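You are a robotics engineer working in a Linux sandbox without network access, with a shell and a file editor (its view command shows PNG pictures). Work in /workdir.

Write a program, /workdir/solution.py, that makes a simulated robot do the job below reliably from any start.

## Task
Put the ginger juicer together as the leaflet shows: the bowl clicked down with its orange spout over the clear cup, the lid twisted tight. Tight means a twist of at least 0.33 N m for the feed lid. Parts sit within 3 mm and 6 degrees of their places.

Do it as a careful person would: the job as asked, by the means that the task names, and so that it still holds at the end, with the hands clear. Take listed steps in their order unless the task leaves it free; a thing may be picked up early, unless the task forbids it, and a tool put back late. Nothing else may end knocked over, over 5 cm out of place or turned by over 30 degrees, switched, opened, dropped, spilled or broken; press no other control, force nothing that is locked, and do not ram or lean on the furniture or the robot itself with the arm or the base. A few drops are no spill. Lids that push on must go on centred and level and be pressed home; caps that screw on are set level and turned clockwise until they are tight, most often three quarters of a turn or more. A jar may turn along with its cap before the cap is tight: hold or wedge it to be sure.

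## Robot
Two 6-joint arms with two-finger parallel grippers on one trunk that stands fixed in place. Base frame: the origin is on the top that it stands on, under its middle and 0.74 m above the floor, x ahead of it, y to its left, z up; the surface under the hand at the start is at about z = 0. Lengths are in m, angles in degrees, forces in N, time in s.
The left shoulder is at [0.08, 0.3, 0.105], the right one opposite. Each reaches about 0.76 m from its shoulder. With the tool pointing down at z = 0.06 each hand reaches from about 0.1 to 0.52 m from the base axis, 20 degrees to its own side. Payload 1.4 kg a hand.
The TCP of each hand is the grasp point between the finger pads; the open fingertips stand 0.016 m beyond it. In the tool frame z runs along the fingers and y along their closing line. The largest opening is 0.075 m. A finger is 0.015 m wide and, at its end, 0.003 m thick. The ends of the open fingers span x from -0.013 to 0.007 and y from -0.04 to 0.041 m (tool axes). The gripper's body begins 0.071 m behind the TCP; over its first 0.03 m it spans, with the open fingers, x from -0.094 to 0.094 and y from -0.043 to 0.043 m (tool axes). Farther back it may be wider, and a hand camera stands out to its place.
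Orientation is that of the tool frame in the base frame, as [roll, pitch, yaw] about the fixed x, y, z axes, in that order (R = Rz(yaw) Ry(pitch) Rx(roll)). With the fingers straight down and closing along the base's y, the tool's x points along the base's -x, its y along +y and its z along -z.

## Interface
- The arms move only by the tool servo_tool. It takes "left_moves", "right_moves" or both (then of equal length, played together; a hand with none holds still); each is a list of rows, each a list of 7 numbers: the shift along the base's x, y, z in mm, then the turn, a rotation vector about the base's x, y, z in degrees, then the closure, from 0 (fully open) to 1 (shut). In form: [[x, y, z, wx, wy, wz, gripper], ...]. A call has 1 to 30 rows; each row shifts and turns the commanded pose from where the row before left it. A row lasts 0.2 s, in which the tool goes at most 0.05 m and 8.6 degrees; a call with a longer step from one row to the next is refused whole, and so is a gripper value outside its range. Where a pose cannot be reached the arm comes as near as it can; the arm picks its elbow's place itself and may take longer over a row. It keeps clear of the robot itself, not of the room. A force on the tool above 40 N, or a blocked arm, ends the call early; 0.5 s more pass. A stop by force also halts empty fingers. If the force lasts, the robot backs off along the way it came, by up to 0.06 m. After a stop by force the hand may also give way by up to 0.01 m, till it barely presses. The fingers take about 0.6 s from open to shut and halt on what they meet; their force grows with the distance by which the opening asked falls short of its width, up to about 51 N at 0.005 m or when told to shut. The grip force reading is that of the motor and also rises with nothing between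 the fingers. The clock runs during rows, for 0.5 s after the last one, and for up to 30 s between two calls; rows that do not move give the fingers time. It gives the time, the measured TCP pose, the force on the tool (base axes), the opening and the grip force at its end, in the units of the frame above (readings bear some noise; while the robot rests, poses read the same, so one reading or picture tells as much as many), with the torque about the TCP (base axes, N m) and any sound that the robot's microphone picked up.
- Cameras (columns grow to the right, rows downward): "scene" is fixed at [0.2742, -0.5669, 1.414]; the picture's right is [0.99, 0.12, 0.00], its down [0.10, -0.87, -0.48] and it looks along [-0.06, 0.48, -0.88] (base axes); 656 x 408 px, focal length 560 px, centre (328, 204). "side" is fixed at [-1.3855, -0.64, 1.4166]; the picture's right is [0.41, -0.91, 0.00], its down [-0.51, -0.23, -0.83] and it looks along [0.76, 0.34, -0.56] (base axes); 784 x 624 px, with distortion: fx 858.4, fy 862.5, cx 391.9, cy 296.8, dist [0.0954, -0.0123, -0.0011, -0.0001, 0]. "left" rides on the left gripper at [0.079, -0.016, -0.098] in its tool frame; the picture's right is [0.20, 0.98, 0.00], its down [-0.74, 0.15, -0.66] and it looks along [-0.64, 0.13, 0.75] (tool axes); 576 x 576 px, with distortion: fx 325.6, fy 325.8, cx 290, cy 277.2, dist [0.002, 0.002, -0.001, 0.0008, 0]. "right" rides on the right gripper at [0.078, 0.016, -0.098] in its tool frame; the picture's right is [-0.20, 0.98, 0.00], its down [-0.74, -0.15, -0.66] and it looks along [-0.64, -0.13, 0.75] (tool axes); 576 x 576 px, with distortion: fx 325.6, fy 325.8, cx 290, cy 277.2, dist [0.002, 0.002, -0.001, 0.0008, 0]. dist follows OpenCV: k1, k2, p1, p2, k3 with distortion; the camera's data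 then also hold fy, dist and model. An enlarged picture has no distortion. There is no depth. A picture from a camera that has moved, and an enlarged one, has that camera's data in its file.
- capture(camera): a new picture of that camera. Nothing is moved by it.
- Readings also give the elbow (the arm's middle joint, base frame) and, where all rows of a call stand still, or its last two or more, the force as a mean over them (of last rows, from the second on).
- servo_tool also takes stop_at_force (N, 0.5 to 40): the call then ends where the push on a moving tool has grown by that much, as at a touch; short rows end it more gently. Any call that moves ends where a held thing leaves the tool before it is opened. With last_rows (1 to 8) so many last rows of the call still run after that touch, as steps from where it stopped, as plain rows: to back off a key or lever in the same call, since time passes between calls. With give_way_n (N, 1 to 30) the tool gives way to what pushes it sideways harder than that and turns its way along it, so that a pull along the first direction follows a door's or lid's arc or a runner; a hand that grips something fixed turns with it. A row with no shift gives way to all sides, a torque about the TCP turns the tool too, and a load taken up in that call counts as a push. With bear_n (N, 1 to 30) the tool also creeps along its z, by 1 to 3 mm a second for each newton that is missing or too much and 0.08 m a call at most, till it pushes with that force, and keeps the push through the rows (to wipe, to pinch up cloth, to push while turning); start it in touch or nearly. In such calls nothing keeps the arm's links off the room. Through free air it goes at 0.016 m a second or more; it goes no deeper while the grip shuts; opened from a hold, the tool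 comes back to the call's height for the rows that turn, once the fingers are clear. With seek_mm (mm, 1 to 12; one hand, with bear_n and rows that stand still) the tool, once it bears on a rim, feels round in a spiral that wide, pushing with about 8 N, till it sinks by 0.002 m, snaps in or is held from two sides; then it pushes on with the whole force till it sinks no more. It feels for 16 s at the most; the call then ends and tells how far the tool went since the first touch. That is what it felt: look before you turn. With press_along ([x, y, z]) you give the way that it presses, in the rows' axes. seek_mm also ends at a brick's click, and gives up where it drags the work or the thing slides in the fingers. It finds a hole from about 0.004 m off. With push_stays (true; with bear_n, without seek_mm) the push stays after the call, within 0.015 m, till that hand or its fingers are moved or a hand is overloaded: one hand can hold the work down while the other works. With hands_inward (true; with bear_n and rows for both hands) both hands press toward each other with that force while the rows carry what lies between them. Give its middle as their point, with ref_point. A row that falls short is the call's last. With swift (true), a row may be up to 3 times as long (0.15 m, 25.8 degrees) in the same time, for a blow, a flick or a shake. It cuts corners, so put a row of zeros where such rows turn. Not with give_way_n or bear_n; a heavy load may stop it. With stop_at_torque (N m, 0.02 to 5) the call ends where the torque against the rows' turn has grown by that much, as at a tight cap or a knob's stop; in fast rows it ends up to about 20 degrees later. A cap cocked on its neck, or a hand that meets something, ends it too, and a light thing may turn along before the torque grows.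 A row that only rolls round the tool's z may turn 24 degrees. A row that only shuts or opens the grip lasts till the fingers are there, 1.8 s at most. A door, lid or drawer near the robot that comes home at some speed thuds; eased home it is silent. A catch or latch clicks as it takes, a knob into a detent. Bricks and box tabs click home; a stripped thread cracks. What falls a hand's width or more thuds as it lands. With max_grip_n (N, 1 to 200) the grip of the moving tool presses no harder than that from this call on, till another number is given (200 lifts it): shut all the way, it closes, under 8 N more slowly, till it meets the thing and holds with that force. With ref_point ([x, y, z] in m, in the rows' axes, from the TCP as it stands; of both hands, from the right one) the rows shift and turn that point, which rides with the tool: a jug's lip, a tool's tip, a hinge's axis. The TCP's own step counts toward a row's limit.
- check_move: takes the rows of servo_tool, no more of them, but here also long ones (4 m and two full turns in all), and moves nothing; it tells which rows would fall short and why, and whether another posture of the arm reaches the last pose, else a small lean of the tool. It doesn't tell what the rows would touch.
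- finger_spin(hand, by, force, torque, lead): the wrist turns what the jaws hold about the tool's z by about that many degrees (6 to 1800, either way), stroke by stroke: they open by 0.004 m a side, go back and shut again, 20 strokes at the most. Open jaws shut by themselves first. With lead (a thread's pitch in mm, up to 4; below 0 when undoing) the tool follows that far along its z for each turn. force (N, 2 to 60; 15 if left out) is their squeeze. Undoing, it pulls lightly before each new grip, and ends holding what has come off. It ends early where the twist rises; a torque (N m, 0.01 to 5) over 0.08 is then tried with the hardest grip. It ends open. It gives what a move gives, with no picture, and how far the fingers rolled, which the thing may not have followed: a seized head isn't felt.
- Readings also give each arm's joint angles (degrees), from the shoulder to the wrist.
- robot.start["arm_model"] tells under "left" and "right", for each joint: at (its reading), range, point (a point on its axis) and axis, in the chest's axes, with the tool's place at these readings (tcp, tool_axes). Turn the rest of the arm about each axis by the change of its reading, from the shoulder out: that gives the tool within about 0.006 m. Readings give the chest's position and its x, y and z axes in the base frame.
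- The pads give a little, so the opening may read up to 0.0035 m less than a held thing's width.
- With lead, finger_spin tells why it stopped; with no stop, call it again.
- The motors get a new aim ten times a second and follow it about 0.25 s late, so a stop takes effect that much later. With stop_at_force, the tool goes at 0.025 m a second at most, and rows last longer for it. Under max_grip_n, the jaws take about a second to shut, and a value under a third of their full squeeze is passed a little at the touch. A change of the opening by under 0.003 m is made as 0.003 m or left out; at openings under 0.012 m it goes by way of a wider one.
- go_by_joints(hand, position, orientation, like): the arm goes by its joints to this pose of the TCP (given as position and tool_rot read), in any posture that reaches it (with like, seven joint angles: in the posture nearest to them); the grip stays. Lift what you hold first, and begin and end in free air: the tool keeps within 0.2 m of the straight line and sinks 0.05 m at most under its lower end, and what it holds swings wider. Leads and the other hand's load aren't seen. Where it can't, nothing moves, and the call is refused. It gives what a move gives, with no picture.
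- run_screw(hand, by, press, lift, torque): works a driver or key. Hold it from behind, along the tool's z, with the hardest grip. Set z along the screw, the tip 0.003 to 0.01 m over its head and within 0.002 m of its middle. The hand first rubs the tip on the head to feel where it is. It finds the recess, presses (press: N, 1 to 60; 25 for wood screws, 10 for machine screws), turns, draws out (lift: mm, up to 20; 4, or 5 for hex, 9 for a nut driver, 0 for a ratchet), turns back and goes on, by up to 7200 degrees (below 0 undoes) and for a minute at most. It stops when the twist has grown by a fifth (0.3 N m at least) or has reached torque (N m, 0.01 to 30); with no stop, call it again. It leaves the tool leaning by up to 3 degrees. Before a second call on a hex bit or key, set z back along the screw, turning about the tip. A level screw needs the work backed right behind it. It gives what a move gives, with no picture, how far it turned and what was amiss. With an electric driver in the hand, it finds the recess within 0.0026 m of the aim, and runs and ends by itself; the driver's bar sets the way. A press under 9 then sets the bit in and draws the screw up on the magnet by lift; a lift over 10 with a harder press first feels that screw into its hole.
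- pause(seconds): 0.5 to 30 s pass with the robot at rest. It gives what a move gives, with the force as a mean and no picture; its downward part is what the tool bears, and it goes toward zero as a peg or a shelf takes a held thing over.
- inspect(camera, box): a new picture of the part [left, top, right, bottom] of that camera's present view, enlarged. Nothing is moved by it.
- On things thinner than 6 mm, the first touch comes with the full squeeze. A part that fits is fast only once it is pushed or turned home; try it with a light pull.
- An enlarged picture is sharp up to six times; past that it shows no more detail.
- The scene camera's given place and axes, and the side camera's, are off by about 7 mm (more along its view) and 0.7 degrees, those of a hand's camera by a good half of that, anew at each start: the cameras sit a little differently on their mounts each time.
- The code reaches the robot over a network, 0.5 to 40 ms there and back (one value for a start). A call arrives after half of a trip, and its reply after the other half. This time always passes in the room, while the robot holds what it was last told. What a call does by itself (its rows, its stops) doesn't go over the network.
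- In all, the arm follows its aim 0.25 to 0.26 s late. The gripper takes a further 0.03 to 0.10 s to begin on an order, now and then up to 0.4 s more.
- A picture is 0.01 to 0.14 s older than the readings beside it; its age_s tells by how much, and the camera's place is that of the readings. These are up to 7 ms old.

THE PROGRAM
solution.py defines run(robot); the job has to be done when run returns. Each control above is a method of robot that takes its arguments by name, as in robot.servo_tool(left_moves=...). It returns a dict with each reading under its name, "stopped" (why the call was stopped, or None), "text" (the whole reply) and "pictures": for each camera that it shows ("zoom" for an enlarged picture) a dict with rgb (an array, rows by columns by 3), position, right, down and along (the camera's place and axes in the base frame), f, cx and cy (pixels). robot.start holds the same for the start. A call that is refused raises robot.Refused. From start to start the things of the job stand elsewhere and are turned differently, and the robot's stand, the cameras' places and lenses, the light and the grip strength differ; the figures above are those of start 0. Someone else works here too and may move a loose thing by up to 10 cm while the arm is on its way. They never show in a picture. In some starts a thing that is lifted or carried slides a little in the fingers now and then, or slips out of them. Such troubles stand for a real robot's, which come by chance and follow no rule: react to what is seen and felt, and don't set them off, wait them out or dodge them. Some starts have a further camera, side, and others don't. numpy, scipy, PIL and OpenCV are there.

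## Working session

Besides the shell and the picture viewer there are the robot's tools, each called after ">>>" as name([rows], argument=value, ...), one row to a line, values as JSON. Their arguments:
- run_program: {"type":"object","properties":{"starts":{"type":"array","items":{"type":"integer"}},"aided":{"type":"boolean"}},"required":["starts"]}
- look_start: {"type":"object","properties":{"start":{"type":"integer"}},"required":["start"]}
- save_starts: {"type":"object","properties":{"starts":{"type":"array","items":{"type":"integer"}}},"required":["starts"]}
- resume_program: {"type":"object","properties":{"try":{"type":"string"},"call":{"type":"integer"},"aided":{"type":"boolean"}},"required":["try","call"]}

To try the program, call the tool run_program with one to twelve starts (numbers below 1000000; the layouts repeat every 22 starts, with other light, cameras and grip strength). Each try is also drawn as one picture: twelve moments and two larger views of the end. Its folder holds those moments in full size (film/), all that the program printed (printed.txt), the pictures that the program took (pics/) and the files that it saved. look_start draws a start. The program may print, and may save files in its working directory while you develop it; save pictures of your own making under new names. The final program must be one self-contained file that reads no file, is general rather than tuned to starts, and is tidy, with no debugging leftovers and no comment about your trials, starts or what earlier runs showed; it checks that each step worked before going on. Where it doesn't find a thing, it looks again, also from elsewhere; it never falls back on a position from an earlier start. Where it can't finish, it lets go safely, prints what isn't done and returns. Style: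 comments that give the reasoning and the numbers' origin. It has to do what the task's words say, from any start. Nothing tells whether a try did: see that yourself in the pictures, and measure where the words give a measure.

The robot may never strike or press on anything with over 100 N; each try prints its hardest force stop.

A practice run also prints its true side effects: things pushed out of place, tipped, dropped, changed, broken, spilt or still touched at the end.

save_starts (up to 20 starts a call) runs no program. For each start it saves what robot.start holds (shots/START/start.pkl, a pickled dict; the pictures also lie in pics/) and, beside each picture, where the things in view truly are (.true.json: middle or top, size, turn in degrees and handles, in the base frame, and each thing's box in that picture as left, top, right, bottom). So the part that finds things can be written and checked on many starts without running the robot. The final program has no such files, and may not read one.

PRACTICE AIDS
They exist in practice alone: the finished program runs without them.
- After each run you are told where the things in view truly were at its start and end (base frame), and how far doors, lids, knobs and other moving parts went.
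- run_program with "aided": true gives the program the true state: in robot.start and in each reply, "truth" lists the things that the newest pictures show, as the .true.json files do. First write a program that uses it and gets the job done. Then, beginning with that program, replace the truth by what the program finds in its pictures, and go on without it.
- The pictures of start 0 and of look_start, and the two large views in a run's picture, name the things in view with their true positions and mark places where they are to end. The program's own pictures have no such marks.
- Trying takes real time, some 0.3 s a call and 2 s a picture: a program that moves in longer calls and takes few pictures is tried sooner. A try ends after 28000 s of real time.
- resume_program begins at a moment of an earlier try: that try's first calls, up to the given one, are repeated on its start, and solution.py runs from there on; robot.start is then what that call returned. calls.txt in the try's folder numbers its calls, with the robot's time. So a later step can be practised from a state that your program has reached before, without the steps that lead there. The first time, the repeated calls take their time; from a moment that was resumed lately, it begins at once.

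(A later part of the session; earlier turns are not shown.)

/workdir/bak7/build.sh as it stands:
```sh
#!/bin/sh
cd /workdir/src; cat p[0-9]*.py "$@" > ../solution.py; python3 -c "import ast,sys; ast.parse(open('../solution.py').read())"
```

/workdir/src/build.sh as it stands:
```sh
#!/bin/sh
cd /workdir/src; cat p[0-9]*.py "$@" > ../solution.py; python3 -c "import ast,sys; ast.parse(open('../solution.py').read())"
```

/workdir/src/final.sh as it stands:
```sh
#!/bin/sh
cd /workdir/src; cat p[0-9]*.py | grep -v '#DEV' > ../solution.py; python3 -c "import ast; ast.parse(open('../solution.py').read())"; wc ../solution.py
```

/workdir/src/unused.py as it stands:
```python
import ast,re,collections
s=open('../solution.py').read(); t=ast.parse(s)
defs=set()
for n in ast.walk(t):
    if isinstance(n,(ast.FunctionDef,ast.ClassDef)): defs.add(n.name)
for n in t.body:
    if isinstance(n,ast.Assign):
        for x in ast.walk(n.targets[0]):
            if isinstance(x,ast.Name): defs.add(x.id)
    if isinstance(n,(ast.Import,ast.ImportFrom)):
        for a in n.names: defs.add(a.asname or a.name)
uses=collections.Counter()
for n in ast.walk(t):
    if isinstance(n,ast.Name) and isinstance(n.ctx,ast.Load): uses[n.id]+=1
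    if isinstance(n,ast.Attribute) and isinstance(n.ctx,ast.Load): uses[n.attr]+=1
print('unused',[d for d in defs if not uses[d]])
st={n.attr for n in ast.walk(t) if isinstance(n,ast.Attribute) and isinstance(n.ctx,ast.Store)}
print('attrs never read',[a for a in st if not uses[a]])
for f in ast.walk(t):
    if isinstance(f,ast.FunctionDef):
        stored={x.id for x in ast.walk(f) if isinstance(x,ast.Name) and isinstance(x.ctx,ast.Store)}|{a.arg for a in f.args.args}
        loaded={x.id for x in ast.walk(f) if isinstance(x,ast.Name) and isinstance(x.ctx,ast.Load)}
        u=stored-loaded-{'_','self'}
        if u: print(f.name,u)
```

```bash
cd /workdir/src; cat p8_job.py p9_job.py
```

```text
# ---------------------------------------------------------------------------------------------
# Taking and setting down
# ---------------------------------------------------------------------------------------------

# How a part may have slid between the pads: in their plane, and turning about their closing line.
SLIDES = twist(grid(np.arange(-12, 13, 3) * MM, [0], np.arange(-6, 19, 3) * MM, [0], np.arange(-24, 25, 3) * DEG, [0]))
LEAST_SUPPORT = 0.2  # with less of its outline borne out, a part is not where it is thought to be
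LEAST_MERIT = -0.1   # for setting down what is already in the hand; this still leaves a gap of 3.5 mm


class Handling(Cell):
    def __init__(self, robot):
        super().__init__(robot)
        self.mounted = []
        self.lost = {}    # where each part was last that has slipped from the fingers or been moved
        self.failed = []  # the arms and tool frames of grips that did not work

    def settle(self):
        """A picture is up to 0.14 s older than its readings, so the arms must be at rest for it."""
        reply = self.robot.pause(seconds=0.5)
        for arm in self.arms:
            arm.read(reply)

    def face(self, arm, points, wish, room=None):
        """Brings the camera to where it sees the most of these points; wish rates the postures further."""
        if arm.closure:
            arm.open_to(FULL_WIDTH)
        room = room or self.room(arm)
        postures = self.viewpoints(arm, points.mean(0)[None], (0.2, 0.42), (3, 75), 26)
        merit = 2 * self.in_sight(arm, postures, points).mean(1) + wish(postures)
        best = self.best_free(arm, postures, merit, room)
        eyes = arm.camera(postures[best])[:, None, None, :3, 3]
        # Lines of sight start 60 mm out from the points, clear of the thing that these lie on.
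        rays = points[::4, None] + np.arange(0.06, 0.2, 0.025)[:, None] * unit(eyes - points[::4, None])
        hidden = np.array([(np.minimum(room.distance(ray, room.tubes), room.distance_to_balls(ray, *room.others)) < 0)
                           .any(1).mean() for ray in rays])
        self.go_to_first(arm, postures[best[np.argsort(2 * hidden - merit[best])]])

    def recheck(self, name):
        """Whether a part and its neighbours are, in the views, where they were. Those that are not are lost."""
        # A move of 0.1 m can bring a thing within the hand's 0.15 m only from 0.25 m off.
        loose = {other: loose_spread(other, 4, 0.3 if on_table(pose) else 3) for other, pose in self.poses.items()
                 if other in PARTS and other not in self.mounted and length((pose - self.poses[name])[:3, 3]) < 0.25}
        result = fit(self.views, self.poses, loose, reach=6 * MM, camera_spread=spread(2, 0.4))
        gone = [other for other in loose if result.support[other] < LEAST_SUPPORT
                and (other == name or result.seen[other] > 0.6)]
        if name not in gone:
            self.poses[name] = standing(result.poses[name]) if on_table(self.poses[name]) else result.poses[name]
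        self.lost.update({other: self.poses.pop(other) for other in gone})
        return not gone

    def look_again(self, arm, name, near):
        """Takes a close look at a part, from a posture near the given one; whether all is as it was."""
        points = carry(self.poses[name], points_on(BULK[name]))
        self.face(arm, points, lambda postures: sharpness(arm.camera(postures), points[:1])[:, 0]
                  - length(postures - near) / (200 * DEG))
        self.views = self.pictures(arm)
        return self.recheck(name)

    def post_observer(self, arm, part, target, tools):
        """Brings the other camera beside the target, clear of the arm's way down to these tool frames.

        Returns the point that it is to watch, or None if there is no room for it.
        """
        observer = self.other(arm)
        room = self.room(observer)
        for posture in arm.posture(tools):
            room.add(arm, posture, arm.hand())
        mouth = raised(target, part.gates[0][0] * MM)
        ring = BULK[part.name][:, 3].max() * spin(2, TURNS[::3])[:, :, 0]
        points = np.vstack([carry(mouth, ring + z * UP) for z in (-0.04, 0, 0.04)])
        own = unit((arm.camera() - target)[:2, 3])

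        def wish(postures):
            # Best is close by, a little from above, and square to the other camera's line of sight.
            way = (observer.camera(postures) - mouth)[:, :3, 3]
            return -0.5 * abs(unit(way[:, :2]) @ own) - abs(unit(way)[:, 2] - 0.35) - 2 * length(way)

        try:
            self.face(observer, points, wish, room)
        except NoWay:
            return None
        return mouth[:3, 3] + 25 * MM * UP

    def measure(self, views, name, *guesses, steady=True):
        """A part's pose and its support. With two cameras, the juicer serves as the gauge.

        Against a busy background a wrong pose may fit a little better than the true one, so the fit
        from a later, less likely guess counts only if it is clearly better. Under glare or over the
        dark plate a cup's outline tells its lean poorly; where that is steady, it is first left as it is.
        """
        gauges = ["base"] + [other for other in ("bowl", "cage", "lid") if other != name and other in self.mounted]
        options = dict(anchors=gauges) if len(views) > 1 else dict(camera_spread=spread(0, 0))
        pose, support = None, -1.0
        for guess, tilt in [(guesses[0], 0.3)] * (steady and "cup" in name) + [(guess, 2) for guess in guesses]:
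            result = fit(views, {**self.poses, name: guess}, {name: loose_spread(name, 3, tilt)}, **options)
            if result.support[name] > 1.2 * support + 0.05:
                pose, support = result.poses[name], result.support[name]
        return pose, support

    def pictures(self, arm, focus=None):
        """The arm's own view and, given a point, the other camera's enlarged view of that."""
        self.settle()
        return [self.picture(arm)] + ([] if focus is None else [self.picture(self.other(arm), focus, 0.11)])

    def watch(self, arm, focus=None, trust=1.0):
        """Measures where the held part is, and so how it sits in the hand; whether it could be made out.

        With a trust under 1, a small change is put down in part to the error of the measure.
        """
        name, views, expected = arm.held.name, self.pictures(arm, focus), arm.load()
        if not arm.holds():
            raise Trouble(f"the {name} has slipped from the fingers")
        slid = arm.tool() @ np.vstack([np.eye(4)[None], SLIDES]) @ arm.grip
        scores = scan(views[:1], name, {name: expected}, inverse(expected) @ slid, 2 * MM)
        guesses = [expected, slid[scores.argmax()]] if scores.max() > 1.2 * scores[0] else [expected]
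        pose, support = self.measure(views, name, *guesses)
        if support > LEAST_SUPPORT:
            change = untwist(inverse(expected) @ pose)
            arm.grip = arm.grip @ twist(change * (trust if length(change[:3]) < 3 * MM else 1.0))
        return support > LEAST_SUPPORT

    def reach(self, arm, part, grip, short=0.0):
        """Brings the open fingers down round a part, or so much short of that; returns where the part is."""
        pose = self.poses[part.name]
        near = short_of(part, pose)
        arm.open_to(part.opening * MM)
        self.travel(arm, arm.over(near @ inverse(grip), headroom(part, pose, self.poses) - (near - pose)[2, 3]))
        arm.glide(arm.line(near @ inverse(grip)))
        if part.name not in self.mounted:
            # From so near, the camera gives the part's place in the hand's own terms.
            pose, support = self.measure(self.pictures(arm), part.name, pose)
            if support < LEAST_SUPPORT:
                raise Trouble(f"the {part.name} is no longer where it was")
        goal, back = raised(pose @ inverse(grip), short), unit((short_of(part, pose) - pose)[:3, 3])
        # Friction may leave the hand 7 mm off, but less with each try; a rim keeps it 10 mm short or more.
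        for allowed in (2.8, 3.5, 6):
            arm.glide(arm.line(goal))
            if abs((arm.tool() - goal)[:3, 3] @ back) < allowed * MM:
                return pose
        raise Trouble(f"the fingers do not get round the {part.name}")

    def grasp(self, arm, part, pose):
        del self.poses[part.name]
        arm.held, arm.grip, self.views = part, inverse(arm.tool()) @ pose, []
        arm.shut(part.force)
        if not arm.holds():
            raise Trouble(f"the fingers missed the {part.name}: they are {arm.width / MM:.0f} mm apart")

    def release(self, arm):
        """Takes the strain off the joints first, or the hand would spring aside with the part."""
        self.poses[arm.held.name] = arm.load()
        arm.glide([arm.q], learn=False)
        part, arm.held = arm.held, None
        arm.open_to(part.opening * MM)

    def withdraw(self, arm):
        """Rises straight up until the hand is clear, or as far as the joints allow."""
        postures = arm.line(arm.tool(arm.over(arm.tool(), 0.16)), step=5 * MM)
        gaps = self.room(arm).clearance(np.vstack([arm.q, postures]), arm.hand())
        count = np.minimum(gaps, TRAVEL_MARGIN + 2 * MM).argmax()
        if count:
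            arm.glide(postures[:count], learn=False)

    def take(self, arm, part, grip):
        """Picks a part up. False if it, or a neighbour, turned out to be elsewhere."""
        lift = headroom(part, self.poses[part.name], self.poses)
        if not self.look_again(arm, part.name, arm.over(self.poses[part.name] @ inverse(grip), lift)):
            return False
        self.failed.append((arm, self.poses[part.name] @ inverse(grip)))  # until the fingers hold the part
        self.grasp(arm, part, self.reach(arm, part, grip))
        self.failed.pop()
        arm.glide(arm.line(arm.tool(arm.over(arm.tool(), lift))))
        self.watch(arm)
        return True

    def rate_place(self, arm, part, place):
        """How freely the held part can be set down at a place, turned by each of TURNS."""
        return rate_grips(arm, self.other(arm), part, place, turned(arm.grip, -TURNS), self.poses)

    def bring(self, arm, part, target, any_way_round):
        """Carries the held part over the target; returns that, turned as suits the arm where this is free."""
        merit = within(self.rate_place(arm, part, target), part.swing)
        best = (2 * merit + within(merit, 1)).argmax() if any_way_round else 0
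        if merit[best] < LEAST_MERIT:
            raise NoWay(f"the {part.name} cannot be set down as it lies in the hand")
        target = turned(target, TURNS[best])
        self.travel(arm, arm.over(target @ inverse(arm.grip), headroom(part, target, self.poses)))
        return target

    def put_down(self, arm, part, place, any_way_round=True):
        place = self.bring(arm, part, place, any_way_round)
        self.watch(arm)
        arm.carry_to(raised(place, 15 * MM))
        # Far from the base the table's height is known to 2 mm; the soft joints take up the rest.
        arm.carry_to(raised(place, -1 * MM), learn=False)
        self.release(arm)
        if not tipped(place):
            self.poses[part.name] = standing(self.poses[part.name])
        self.withdraw(arm)

    def put_aside(self, arm, part):
        """Sets the held part down where that is easiest: upright if its grip allows it, or else on its side."""
        for attitudes in (UPRIGHT, on_its_side(part.name)[::2]):
            places = free_places(part.name, self.poses, attitudes)
            merits = [self.rate_place(arm, part, place).max() for place in places]
            if max(merits) >= LEAST_MERIT:
                break
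        self.put_down(arm, part, places[np.argmax(merits)])


# ---------------------------------------------------------------------------------------------
# The job
# ---------------------------------------------------------------------------------------------

def offset(pose, target):
    """How far a pose is off the target: across its axis, in height, and in lean."""
    way = (pose - target)[:3, 3]
    return length(way[:2]), way[2], lean(pose)


LID_TRAVEL = 3.5 * MM  # down its thread, from loose to tight


class Job(Handling):
    def __init__(self, robot):
        super().__init__(robot)
        self.twisted, self.free_run = 0.0, []  # how far the lid has been turned; the moments read while it ran free

    def pass_gate(self, arm, part, target, focus, gate, play):
        """Lines the held part up at this height over its place, then lowers it into what lies beneath."""
        depth = max(gate - 9.5 * MM, part.drop * MM)
        # The joints' friction is learnt over the first stages, so the last one ends within a millimetre.
        stages = [stage for stage in (32, 14, 6.5) if gate + (stage + 2) * MM < offset(arm.load(), target)[1]] + [0]
        for attempt in range(8):
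            for stage in stages:
                arm.carry_to(raised(target, gate + stage * MM))
                seen = stage in (14, 0) and self.watch(arm, focus, trust=0.6 if attempt else 1.0)
            stages = (12, 6, 0)
            across, _, tilt = offset(arm.load(), target)
            if seen and across < play * (1 + 0.15 * attempt) and tilt < 2 * DEG:
                if depth < gate:
                    arm.carry_to(raised(target, depth), learn=False)
                print('GATE', part.name, attempt, round((offset(arm.load(), target)[1] - depth) / MM, 1)) #DEV
                if offset(arm.load(), target)[1] < depth + 3.5 * MM:
                    return
        raise Trouble(f"the {part.name} does not go in")

    def meet_hexagon(self, arm, target):
        """Sets the auger on the shaft's hexagon; returns the target turned to match.

        The auger rests 21 mm over its place until it is within 12 degrees of the hexagon's turn.
        """
        # To and fro and ever more firmly, since it may catch on the very edge of that play.
        for count, angle in enumerate(np.r_[0:28:7, 28:-28:-7, -28:29:7] * DEG):
            arm.carry_to(raised(turned(target, angle), 21 * MM), push=4 + count / 5, learn=False)
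            if offset(arm.load(), target)[1] < 17.5 * MM:
                break
        else:
            raise Trouble("the auger does not find the shaft's hexagon")
        print('HEX', angle / DEG, offset(arm.load(), target)[1] / MM) #DEV
        # To get to the middle of that play: lightly held, so that the fingers slip, on to its end, then back by half.
        way = -1 if angle > 0 else 1
        arm.carry_to(raised(turned(target, angle), 6 * MM), learn=False)
        arm.shut(12)
        arm.carry_to(raised(turned(target, angle + way * 28 * DEG), 4 * MM), learn=False)
        print('HEX end', arm.moment, arm.width / MM); JOB.robot.capture(camera=self.other(arm).name); print(true_rel('auger')) #DEV
        return turned(target, angle + way * 15 * DEG)

    def sits(self, arm, part, target, focus):
        """Whether the part that has been let go lies in its place."""
        pose, support = self.measure(self.pictures(arm, focus), part.name, target, self.poses[part.name], steady=False)
        # Its top is what shows best. A part that is held up by a rim lies 4 mm or more too high.
        top = frame(p=height_of(part.name) * UP)
        across, height, tilt = offset(pose @ top, target @ top)
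        turn = abs(wrap(heading(pose) - heading(target))) * (part.name == "bowl")
        print('SITS', part.name, across / MM, height / MM, tilt / DEG, support) #DEV
        good = (support > LEAST_SUPPORT and across < 4.5 * MM and abs(height) < 3.5 * MM
                and tilt < part.slant * DEG and turn < 5 * DEG)
        self.poses[part.name] = target if good or part.name in self.mounted else pose
        return good

    def set_in(self, arm, part):
        """Takes the held part to its place and lets it go there; whether it has come to sit."""
        target = self.bring(arm, part, place_of(part.name, self.poses["base"]), part.name != "bowl")
        heights = np.array([0, 0.5]) * headroom(part, target, self.poses)
        focus = self.post_observer(arm, part, target, raised(target, heights) @ inverse(arm.grip))
        self.watch(arm)
        for gate, play in part.gates:
            self.pass_gate(arm, part, target, focus, gate * MM, play * MM)
        if part.name == "auger":
            target = self.meet_hexagon(arm, target)
        if part.drop < part.gates[-1][0]:
            arm.carry_to(raised(target, part.drop * MM), learn=False)
        self.release(arm)
        self.withdraw(arm)
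        return self.sits(arm, part, target, focus)

    def mount(self, part):
        """Takes a part to its place, or one stage nearer; whether it is there."""
        self.get_ready()
        if part.name in self.mounted:
            return True
        try:
            part, arm, grip, stopover = plan(self.arms, part, self.poses, self.failed)
        except NoWay:
            # It may have been mistaken, or a neighbour that seems to be in the way may have gone.
            self.lost[part.name], self.views = self.poses.pop(part.name), []
            self.get_ready()
            self.recheck(part.name)
            raise
        print('PLAN', part.name, arm.name, round(180 - lean(grip) / DEG), None if stopover is None else stopover[:2, 3]) #DEV
        if self.take(arm, part, grip):
            if stopover is not None:
                self.put_down(arm, part, stopover, part.name != "bowl")
            elif self.set_in(arm, part):
                self.mounted.append(part.name)
        return part.name in self.mounted

    def click_bowl(self):
        """Pushes the bowl down until its catch is heard. That takes about 20 N, or 30 N as commanded."""
        def clicked():
            return any("snap" in arm.heard for arm in self.arms)

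        self.get_ready()
        if not clicked():
            merit = rate_both(self.arms, BOWL_FLOOR, self.poses["bowl"], self.poses)
            arm, grip = best_grip(self.arms, BOWL_FLOOR, merit)
            tool = self.reach(arm, BOWL_FLOOR, grip, short=5 * MM) @ inverse(grip)
            for push in (15, 24, 32, 40, 48):
                arm.glide(arm.line(tool), push=push, learn=False)
                print('PUSH', push, arm.force, arm.heard) #DEV
                if clicked():
                    break
            arm.glide(arm.line(raised(tool, 10 * MM)), learn=False)
        return clicked()

    def stroke(self, arm):
        """Turns the held lid clockwise by up to 80 degrees; whether its stop was felt.

        The lid runs free for 60 degrees. Over the next 30 its twist grows to about 0.35 N m, and
        there it stops hard. The joints' friction shows in the reading, so the free run is the zero.
        """
        held, angle, stiff = arm.load(), 0.0, 0.0
        while angle < 78 * DEG:
            # At the stop, each degree adds 0.3 N m.
            step = (8 if self.twisted < 40 * DEG else 4 if stiff == 0 and self.twisted < 76 * DEG else 1.5) * DEG
            angle, self.twisted = angle + step, self.twisted + step
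            # The hand follows the lid down its thread.
            arm.carry_to(raised(turned(held, -angle), (arm.load() - held)[2, 3]), push=3, learn=False)
            moment = arm.moment[2] + np.cross((arm.tool() - held)[:3, 3], arm.force)[2]
            if self.twisted < 42 * DEG:
                self.free_run.append(moment)
            twisting = moment - min(np.median(self.free_run), 0.25)  # friction alone stays under 0.25 N m
            stiff = stiff + step if twisting > 0.3 else 0.0
            print(f'TWIST {self.twisted / DEG:.0f} read {wrap(heading(held) - heading(arm.load())) / DEG:.0f} z {(arm.load() - held)[2, 3] / MM:.1f} M {moment:.2f} {twisting:.2f}', arm.force) #DEV
            # Weak fingers slip at the stop before they reach 0.65 N m.
            if twisting > 0.65 or (stiff > 30 * DEG and twisting > 0.4):
                return True
        return False

    def tighten_lid(self):
        """Turns the lid, stroke by stroke, up to its stop; whether it is tight and level."""
        lid = PARTS["lid"]
        if not self.mount(lid):
            return False
        # A stroke of 80 degrees is 4 columns to either side of its middle.
        arm, grip = best_grip(self.arms, lid, within(rate_both(self.arms, lid, self.poses["lid"], self.poses), 4))
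        grip = turned(grip, -40 * DEG)
        start = self.reach(arm, lid, grip)
        for _ in range(4):
            self.grasp(arm, lid, start)
            stopped = self.stroke(arm)
            if stopped and self.twisted < 45 * DEG:
                # So early a stop means that it is cocked: it is turned back, to be set on anew.
                arm.carry_to(start, learn=False)
                self.release(arm)
                self.mounted.remove("lid")
                self.twisted, self.free_run = 0.0, []
                raise Trouble("the lid jams")
            self.release(arm)
            if stopped:
                self.withdraw(arm)
                tight = raised(place_of("lid", self.poses["base"]), -LID_TRAVEL)
                return self.sits(arm, lid, tight, self.post_observer(arm, lid, tight, arm.tool()[None]))
            back = np.linspace(wrap(heading(self.poses["lid"]) - heading(start)), 0, 20)
            arm.glide(arm.posture(turned(start, back[1:]) @ inverse(grip)))
        return False

    def clear_hands(self):
        """Gets both hands empty and out of the way, whatever has gone before."""
        for arm in self.arms:
            name = arm.held and arm.held.name
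            if name in self.mounted:
                self.release(arm)
            elif name and not arm.holds():
                self.release(arm)
                self.lost[name] = self.poses.pop(name)
            self.withdraw(arm)
        for arm in self.arms:
            if arm.held:
                with suppress(NoWay):
                    self.park(self.other(arm))
                self.put_aside(arm, arm.held)
        self.park_both()
        return True

    def get_ready(self):
        """Clears the hands and finds whatever is not known."""
        self.clear_hands()
        # Bold things come first, since what is found cannot be mistaken for a later one.
        for name in ("leaflet", "lid", "cage", "strainer", "pulp cup", "bowl", "pusher", "auger", "juice cup"):
            if name in self.lost:
                self.seek(name, around(self.lost[name][:3, 3], 0.14), fallen=True)
                del self.lost[name]
            elif name not in self.poses:
                self.seek(name, LEAFLET_AREA if name == "leaflet" else TABLE)
        self.park_both()

    def steps(self):
        yield "find the juicer's base", self.survey
        for part in PARTS.values():
            yield f"set the {part.name} in its place", partial(self.mount, part)
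            if part.name == "bowl":
                yield "click the bowl down", self.click_bowl
            if part.name == "lid":
                yield "twist the lid tight", self.tighten_lid

    def carry_out(self, text, step):
        """Repeats a step until it reports that it has worked; whether it did."""
        for _ in range(10):
            try:
                if step():
                    return True
            except (Trouble, self.robot.Refused) as trouble:
                print(f"Trying to {text}: {trouble}.")
        return False


def run(robot):
    job = Job(robot)
    steps = list(job.steps())
    while steps and job.carry_out(*steps[0]):
        steps.pop(0)
    if not job.carry_out("take the hands clear", job.clear_hands):
        steps.append(("take the hands clear", None))
    print("Not done: " + "; ".join(text for text, _ in steps) + "." if steps else "The juicer is put together.")
```

```bash
cd /workdir/src; ./build.sh; (timeout 280 python3 dry.py 11 0 3 2>&1 | tail -30); ./final.sh; awk 'length>120' ../solution.py; python3 unused.py; grep -c DEV ../solution.py
```

```text
0 LEFT [] 20s juic r d0.36 e42 a72 s1.0 | pulp l d0.34 e25 a88 s1.0 | bowl l d0.34 e23 a91 s1.0 | cage l d0.29 e19 a82 s1.0 | stra l d0.29 e19 a91 s1.0 | auge l d0.30 e24 a94 s1.0 | lid r d0.29 e4 a97 s0.9 | lid r d0.31 e23 a79 s1.0 | push l d0.23 e20 a88 s1.0
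3 LEFT [] 21s juic r d0.36 e43 a115 s1.0 | pulp l d0.32 e29 a84 s1.0 | bowl l d0.30 e20 a99 s1.0 | cage l d0.32 e19 a93 s1.0 | stra l d0.30 e20 a94 s1.0 | auge r d0.33 e15 a64 s1.0 | lid r d0.32 e17 a90 s1.0 | lid r d0.27 e20 a88 s1.0 | push r d0.26 e22 a91 s1.0
  1979  13711 104086 ../solution.py
unused ['run']
attrs never read []
hides {'eye'}
0
```

>>> run_program(starts=[300030,154,155,156,157,158])

```text
start 300030: the program ran to its end; ended at 1124 s after 527 calls; force stops 0; side effects: none; picture: runs/056_start300030/film.png
truly, at the start (base frame, m): pulp cup middle [0.138, -0.165, 0.04], turned 105.0 degrees; juice cup middle [0.166, -0.01, 0.04], turned 165.0 degrees; wiper cage middle [0.203, 0.239, 0.035], turned 161.0 degrees; cone strainer middle [0.234, -0.375, 0.04], turned 7.0 degrees; juicer auger middle [0.46, -0.168, 0.041], turned -87.0 degrees; juicer pusher middle [0.154, 0.095, 0.042], turned -126.0 degrees; juicer bowl middle [0.375, 0.249, 0.033], turned -96.0 degrees; feed lid middle [0.426, -0.387, 0.05], turned 85.0 degrees; juicer base middle [0.33, -0.055, 0.076], turned -90.0 degrees; drip pan middle [0.281, -0.596, 0.015], turned -65.0 degrees; juicer leaflet middle [0.61, -0.021, 0.133], turned -89.0 degrees; cross bar middle [0.44, -0.62, 0.012], turned -87.0 degrees; walnut tray middle [0.22, 0.6, 0.014], turned -90.0 degrees
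truly, at the end (base frame, m): pulp cup middle [0.331, 0.053, 0.052], turned 106.0 degrees; juice cup middle [0.329, -0.162, 0.052], turned -174.0 degrees; wiper cage middle [0.331, -0.055, 0.155], turned 175.0 degrees; cone strainer middle [0.33, -0.055, 0.16], turned 98.0 degrees; juicer auger middle [0.33, -0.055, 0.165], turned -92.0 degrees; juicer pusher middle [0.329, -0.054, 0.258], turned 165.0 degrees; juicer bowl middle [0.33, -0.054, 0.148], turned -91.0 degrees; feed lid middle [0.33, -0.055, 0.221], turned 25.0 degrees; drip pan middle [0.281, -0.596, 0.015], turned -65.0 degrees; walnut tray middle [0.22, 0.6, 0.014], turned -90.0 degrees; cross bar middle [0.44, -0.62, 0.012], turned -87.0 degrees; honey press frame middle [0.33, -0.805, 0.08], turned -90.0 degrees; spindle rest middle [0.462, -0.835, 0.02], turned -90.0 degrees; honey press leaflet middle [0.619, -0.805, 0.133], turned -90.0 degrees
The juicer is put together.

start 154: the program ran to its end; ended at 1108 s after 538 calls; force stops 0; side effects: none; picture: runs/056_start154/film.png
truly, at the start (base frame, m): pulp cup middle [0.168, -0.106, 0.04], turned -41.0 degrees; juice cup middle [0.204, 0.24, 0.04], turned -98.0 degrees; wiper cage middle [0.204, 0.394, 0.035], turned 160.0 degrees; cone strainer middle [0.285, -0.097, 0.04], turned -77.0 degrees; juicer auger middle [0.467, 0.026, 0.041], turned -99.0 degrees; juicer pusher middle [0.103, 0.055, 0.042], turned 109.0 degrees; juicer bowl middle [0.432, 0.357, 0.033], turned -88.0 degrees; feed lid middle [0.489, -0.185, 0.05], turned 1.0 degrees; cross bar middle [0.44, -0.42, 0.012], turned -87.0 degrees; juicer base middle [0.33, 0.145, 0.076], turned -90.0 degrees; drip pan middle [0.281, -0.396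, 0.015], turned -65.0 degrees; juicer leaflet middle [0.619, 0.145, 0.133], turned -90.0 degrees; honey press frame middle [0.33, -0.605, 0.08], turned -90.0 degrees; spindle rest middle [0.462, -0.635, 0.02], turned -90.0 degrees; honey press leaflet middle [0.619, -0.605, 0.133], turned -90.0 degrees
truly, at the end (base frame, m): pulp cup middle [0.329, 0.252, 0.052], turned 11.0 degrees; juice cup middle [0.329, 0.037, 0.052], turned -78.0 degrees; wiper cage middle [0.33, 0.145, 0.155], turned 128.0 degrees; cone strainer middle [0.33, 0.145, 0.16], turned -38.0 degrees; juicer auger middle [0.33, 0.145, 0.165], turned -149.0 degrees; juicer pusher middle [0.33, 0.146, 0.258], turned -162.0 degrees; juicer bowl middle [0.33, 0.146, 0.148], turned -91.0 degrees; feed lid middle [0.33, 0.145, 0.221], turned -40.0 degrees; honey press frame middle [0.33, -0.605, 0.08], turned -90.0 degrees; spindle rest middle [0.462, -0.635, 0.02], turned -90.0 degrees; comb basket middle [0.3, -0.81, 0.04], turned -90.0 degrees; drip pan middle [0.281, -0.396, 0.015], turned -65.0 degrees; cross bar middle [0.44, -0.42, 0.012], turned -87.0 degrees; walnut tray middle [0.22, 0.8, 0.014], turned -90.0 degrees; pressing plate middle [0.43, -0.805, 0.024], turned -90.0 degrees; honey press leaflet middle [0.619, -0.605, 0.133], turned -90.0 degrees
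The juicer is put together.

start 155: the program ran to its end; ended at 1149 s after 537 calls; force stops 0; side effects: none; picture: runs/056_start155/film.png
truly, at the start (base frame, m): pulp cup middle [0.109, -0.119, 0.04], turned -80.0 degrees; juice cup middle [0.183, 0.138, 0.04], turned 43.0 degrees; wiper cage middle [0.248, 0.252, 0.035], turned -176.0 degrees; cone strainer middle [0.207, -0.286, 0.04], turned -125.0 degrees; juicer auger middle [0.461, -0.077, 0.041], turned -171.0 degrees; juicer pusher middle [0.123, -0.023, 0.042], turned -128.0 degrees; juicer bowl middle [0.482, 0.246, 0.033], turned 171.0 degrees; feed lid middle [0.525, -0.374, 0.05], turned 64.0 degrees; juicer base middle [0.33, -0.055, 0.076], turned -90.0 degrees; juicer leaflet middle [0.619, -0.055, 0.133], turned -90.0 degrees; drip pan middle [0.281, -0.596, 0.015], turned -65.0 degrees; cross bar middle [0.44, -0.62, 0.012], turned -87.0 degrees; walnut tray middle [0.22, 0.6, 0.014], turned -90.0 degrees
truly, at the end (base frame, m): pulp cup middle [0.33, 0.054, 0.052], turned -49.0 degrees; juice cup middle [0.33, -0.164, 0.052], turned 63.0 degrees; wiper cage middle [0.33, -0.055, 0.155], turned 104.0 degrees; cone strainer middle [0.33, -0.055, 0.16], turned -166.0 degrees; juicer auger middle [0.33, -0.055, 0.165], turned 147.0 degrees; juicer pusher middle [0.329, -0.056, 0.258], turned -87.0 degrees; juicer bowl middle [0.33, -0.054, 0.148], turned -90.0 degrees; feed lid middle [0.33, -0.055, 0.221], turned 23.0 degrees; drip pan middle [0.281, -0.596, 0.015], turned -65.0 degrees; walnut tray middle [0.22, 0.6, 0.014], turned -90.0 degrees; cross bar middle [0.44, -0.62, 0.012], turned -87.0 degrees; honey press frame middle [0.33, -0.805, 0.08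], turned -90.0 degrees; spindle rest middle [0.462, -0.835, 0.02], turned -90.0 degrees; honey press leaflet middle [0.619, -0.805, 0.133], turned -90.0 degrees
The juicer is put together.

start 156: the program ran to its end; ended at 1178 s after 561 calls; force stops 0; side effects: none; picture: runs/056_start156/film.png
truly, at the start (base frame, m): pulp cup middle [0.467, 0.186, 0.04], turned -79.0 degrees; juice cup middle [0.109, 0.019, 0.04], turned -98.0 degrees; wiper cage middle [0.189, 0.4, 0.035], turned -12.0 degrees; cone strainer middle [0.287, -0.089, 0.04], turned -36.0 degrees; juicer auger middle [0.47, 0.069, 0.041], turned -97.0 degrees; juicer pusher middle [0.159, 0.172, 0.042], turned 131.0 degrees; juicer bowl middle [0.431, 0.363, 0.033], turned -89.0 degrees; feed lid middle [0.516, -0.192, 0.05], turned 31.0 degrees; juicer base middle [0.33, 0.145, 0.076], turned -90.0 degrees; cross bar middle [0.44, -0.42, 0.012], turned -87.0 degrees; drip pan middle [0.281, -0.396, 0.015], turned -65.0 degrees; juicer leaflet middle [0.619, 0.145, 0.133], turned -90.0 degrees; honey press frame middle [0.33, -0.605, 0.08], turned -90.0 degrees; spindle rest middle [0.462, -0.635, 0.02], turned -90.0 degrees; honey press leaflet middle [0.619, -0.605, 0.133], turned -90.0 degrees
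truly, at the end (base frame, m): pulp cup middle [0.329, 0.253, 0.052], turned -79.0 degrees; juice cup middle [0.331, 0.037, 0.052], turned -138.0 degrees; wiper cage middle [0.33, 0.145, 0.155], turned -115.0 degrees; cone strainer middle [0.331, 0.144, 0.16], turned -24.0 degrees; juicer auger middle [0.33, 0.145, 0.165], turned -33.0 degrees; juicer pusher middle [0.329, 0.145, 0.258], turned 120.0 degrees; juicer bowl middle [0.33, 0.146, 0.148], turned -90.0 degrees; feed lid middle [0.33, 0.145, 0.221], turned -8.0 degrees; honey press frame middle [0.33, -0.605, 0.08], turned -90.0 degrees; spindle rest middle [0.462, -0.635, 0.02], turned -90.0 degrees; comb basket middle [0.3, -0.81, 0.04], turned -90.0 degrees; drip pan middle [0.281, -0.396, 0.015], turned -65.0 degrees; walnut tray middle [0.22, 0.8, 0.014], turned -90.0 degrees; cross bar middle [0.44, -0.42, 0.012], turned -87.0 degrees; pressing plate middle [0.43, -0.805, 0.024], turned -90.0 degrees; honey press leaflet middle [0.619, -0.605, 0.133], turned -90.0 degrees
Trying to set the juice cup in its place: the juice cup is no longer where it was.
The juicer is put together.

start 157: the program ran to its end; ended at 1190 s after 564 calls; force stops 0; side effects: none; picture: runs/056_start157/film.png
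truly, at the start (base frame, m): pulp cup middle [0.102, -0.172, 0.04], turned -23.0 degrees; juice cup middle [0.161, 0.034, 0.04], turned -139.0 degrees; wiper cage middle [0.253, 0.343, 0.035], turned 155.0 degrees; cone strainer middle [0.27, -0.205, 0.04], turned -90.0 degrees; juicer auger middle [0.464, -0.098, 0.041], turned -85.0 degrees; juicer pusher middle [0.155, 0.16, 0.042], turned -96.0 degrees; juicer bowl middle [0.418, 0.3, 0.033], turned -82.0 degrees; feed lid middle [0.419, -0.234, 0.05], turned -67.0 degrees; drip pan middle [0.281, -0.496, 0.015], turned -65.0 degrees; cross bar middle [0.44, -0.52, 0.012], turned -87.0 degrees; juicer base middle [0.33, 0.045, 0.076], turned -90.0 degrees; juicer leaflet middle [0.619, 0.045, 0.133], turned -90.0 degrees; honey press frame middle [0.33, -0.705, 0.08], turned -90.0 degrees
truly, at the end (base frame, m): pulp cup middle [0.331, 0.153, 0.052], turned 28.0 degrees; juice cup middle [0.328, -0.062, 0.052], turned -156.0 degrees; wiper cage middle [0.329, 0.044, 0.155], turned 62.0 degrees; cone strainer middle [0.33, 0.045, 0.16], turned -90.0 degrees; juicer auger middle [0.33, 0.045, 0.165], turned -88.0 degrees; juicer pusher middle [0.33, 0.046, 0.258], turned -155.0 degrees; juicer bowl middle [0.33, 0.046, 0.148], turned -91.0 degrees; feed lid middle [0.33, 0.045, 0.221], turned -117.0 degrees; honey press frame middle [0.33, -0.705, 0.08], turned -90.0 degrees; drip pan middle [0.281, -0.496, 0.015], turned -65.0 degrees; walnut tray middle [0.22, 0.7, 0.014], turned -90.0 degrees; cross bar middle [0.44, -0.52, 0.012], turned -87.0 degrees; spindle rest middle [0.462, -0.735, 0.02], turned -90.0 degrees; honey press leaflet middle [0.619, -0.705, 0.133], turned -90.0 degrees; comb basket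 middle [0.3, -0.91, 0.04], turned -90.0 degrees; pressing plate middle [0.43, -0.905, 0.024], turned -90.0 degrees
Trying to set the juice cup in its place: the juice cup is no longer where it was.
The juicer is put together.

start 158: the program ran to its end; ended at 1213 s after 571 calls; force stops 0; side effects: none; picture: runs/056_start158/film.png
truly, at the start (base frame, m): pulp cup middle [0.085, 0.084, 0.04], turned 106.0 degrees; wiper cage middle [0.2, 0.452, 0.035], turned 97.0 degrees; cone strainer middle [0.171, -0.132, 0.04], turned 104.0 degrees; juicer auger middle [0.463, 0.098, 0.041], turned 83.0 degrees; juicer pusher middle [0.183, 0.23, 0.042], turned 10.0 degrees; juicer bowl middle [0.429, 0.387, 0.033], turned -81.0 degrees; feed lid middle [0.383, -0.116, 0.05], turned 117.0 degrees; juicer base middle [0.33, 0.145, 0.076], turned -90.0 degrees; cross bar middle [0.44, -0.42, 0.012], turned -87.0 degrees; drip pan middle [0.281, -0.396, 0.015], turned -65.0 degrees; juicer leaflet middle [0.619, 0.145, 0.133], turned -90.0 degrees; honey press frame middle [0.33, -0.605, 0.08], turned -90.0 degrees; spindle rest middle [0.462, -0.635, 0.02], turned -90.0 degrees; honey press leaflet middle [0.619, -0.605, 0.133], turned -90.0 degrees
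truly, at the end (base frame, m): pulp cup middle [0.33, 0.253, 0.052], turned 87.0 degrees; juice cup middle [0.33, 0.037, 0.052], turned -89.0 degrees; wiper cage middle [0.331, 0.145, 0.155], turned 48.0 degrees; cone strainer middle [0.331, 0.146, 0.16], turned -159.0 degrees; juicer pusher middle [0.329, 0.144, 0.258], turned -88.0 degrees; juicer bowl middle [0.33, 0.146, 0.148], turned -91.0 degrees; feed lid middle [0.33, 0.145, 0.221], turned 8.0 degrees; honey press frame middle [0.33, -0.605, 0.08], turned -90.0 degrees; spindle rest middle [0.462, -0.635, 0.02], turned -90.0 degrees; comb basket middle [0.3, -0.81, 0.04], turned -90.0 degrees; walnut tray middle [0.22, 0.8, 0.014], turned -90.0 degrees; pressing plate middle [0.43, -0.805, 0.024], turned -90.0 degrees; honey press leaflet middle [0.619, -0.605, 0.133], turned -90.0 degrees; drip pan middle [0.281, -0.396, 0.015], turned -65.0 degrees; cross bar middle [0.44, -0.42, 0.012], turned -87.0 degrees
The juicer is put together.
```

```bash
cd /workdir; mkdir -p bak10; cp src/p[0-9]*.py bak10/; cp solution.py bak10/solution_final.py; ls runs/056_start158; cat runs/056_start158/printed.txt; grep -c . runs/056_start158/calls.txt
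```

```text
calls.txt
film
film.png
pics
printed.txt
solution.py
The juicer is put together.
571
```

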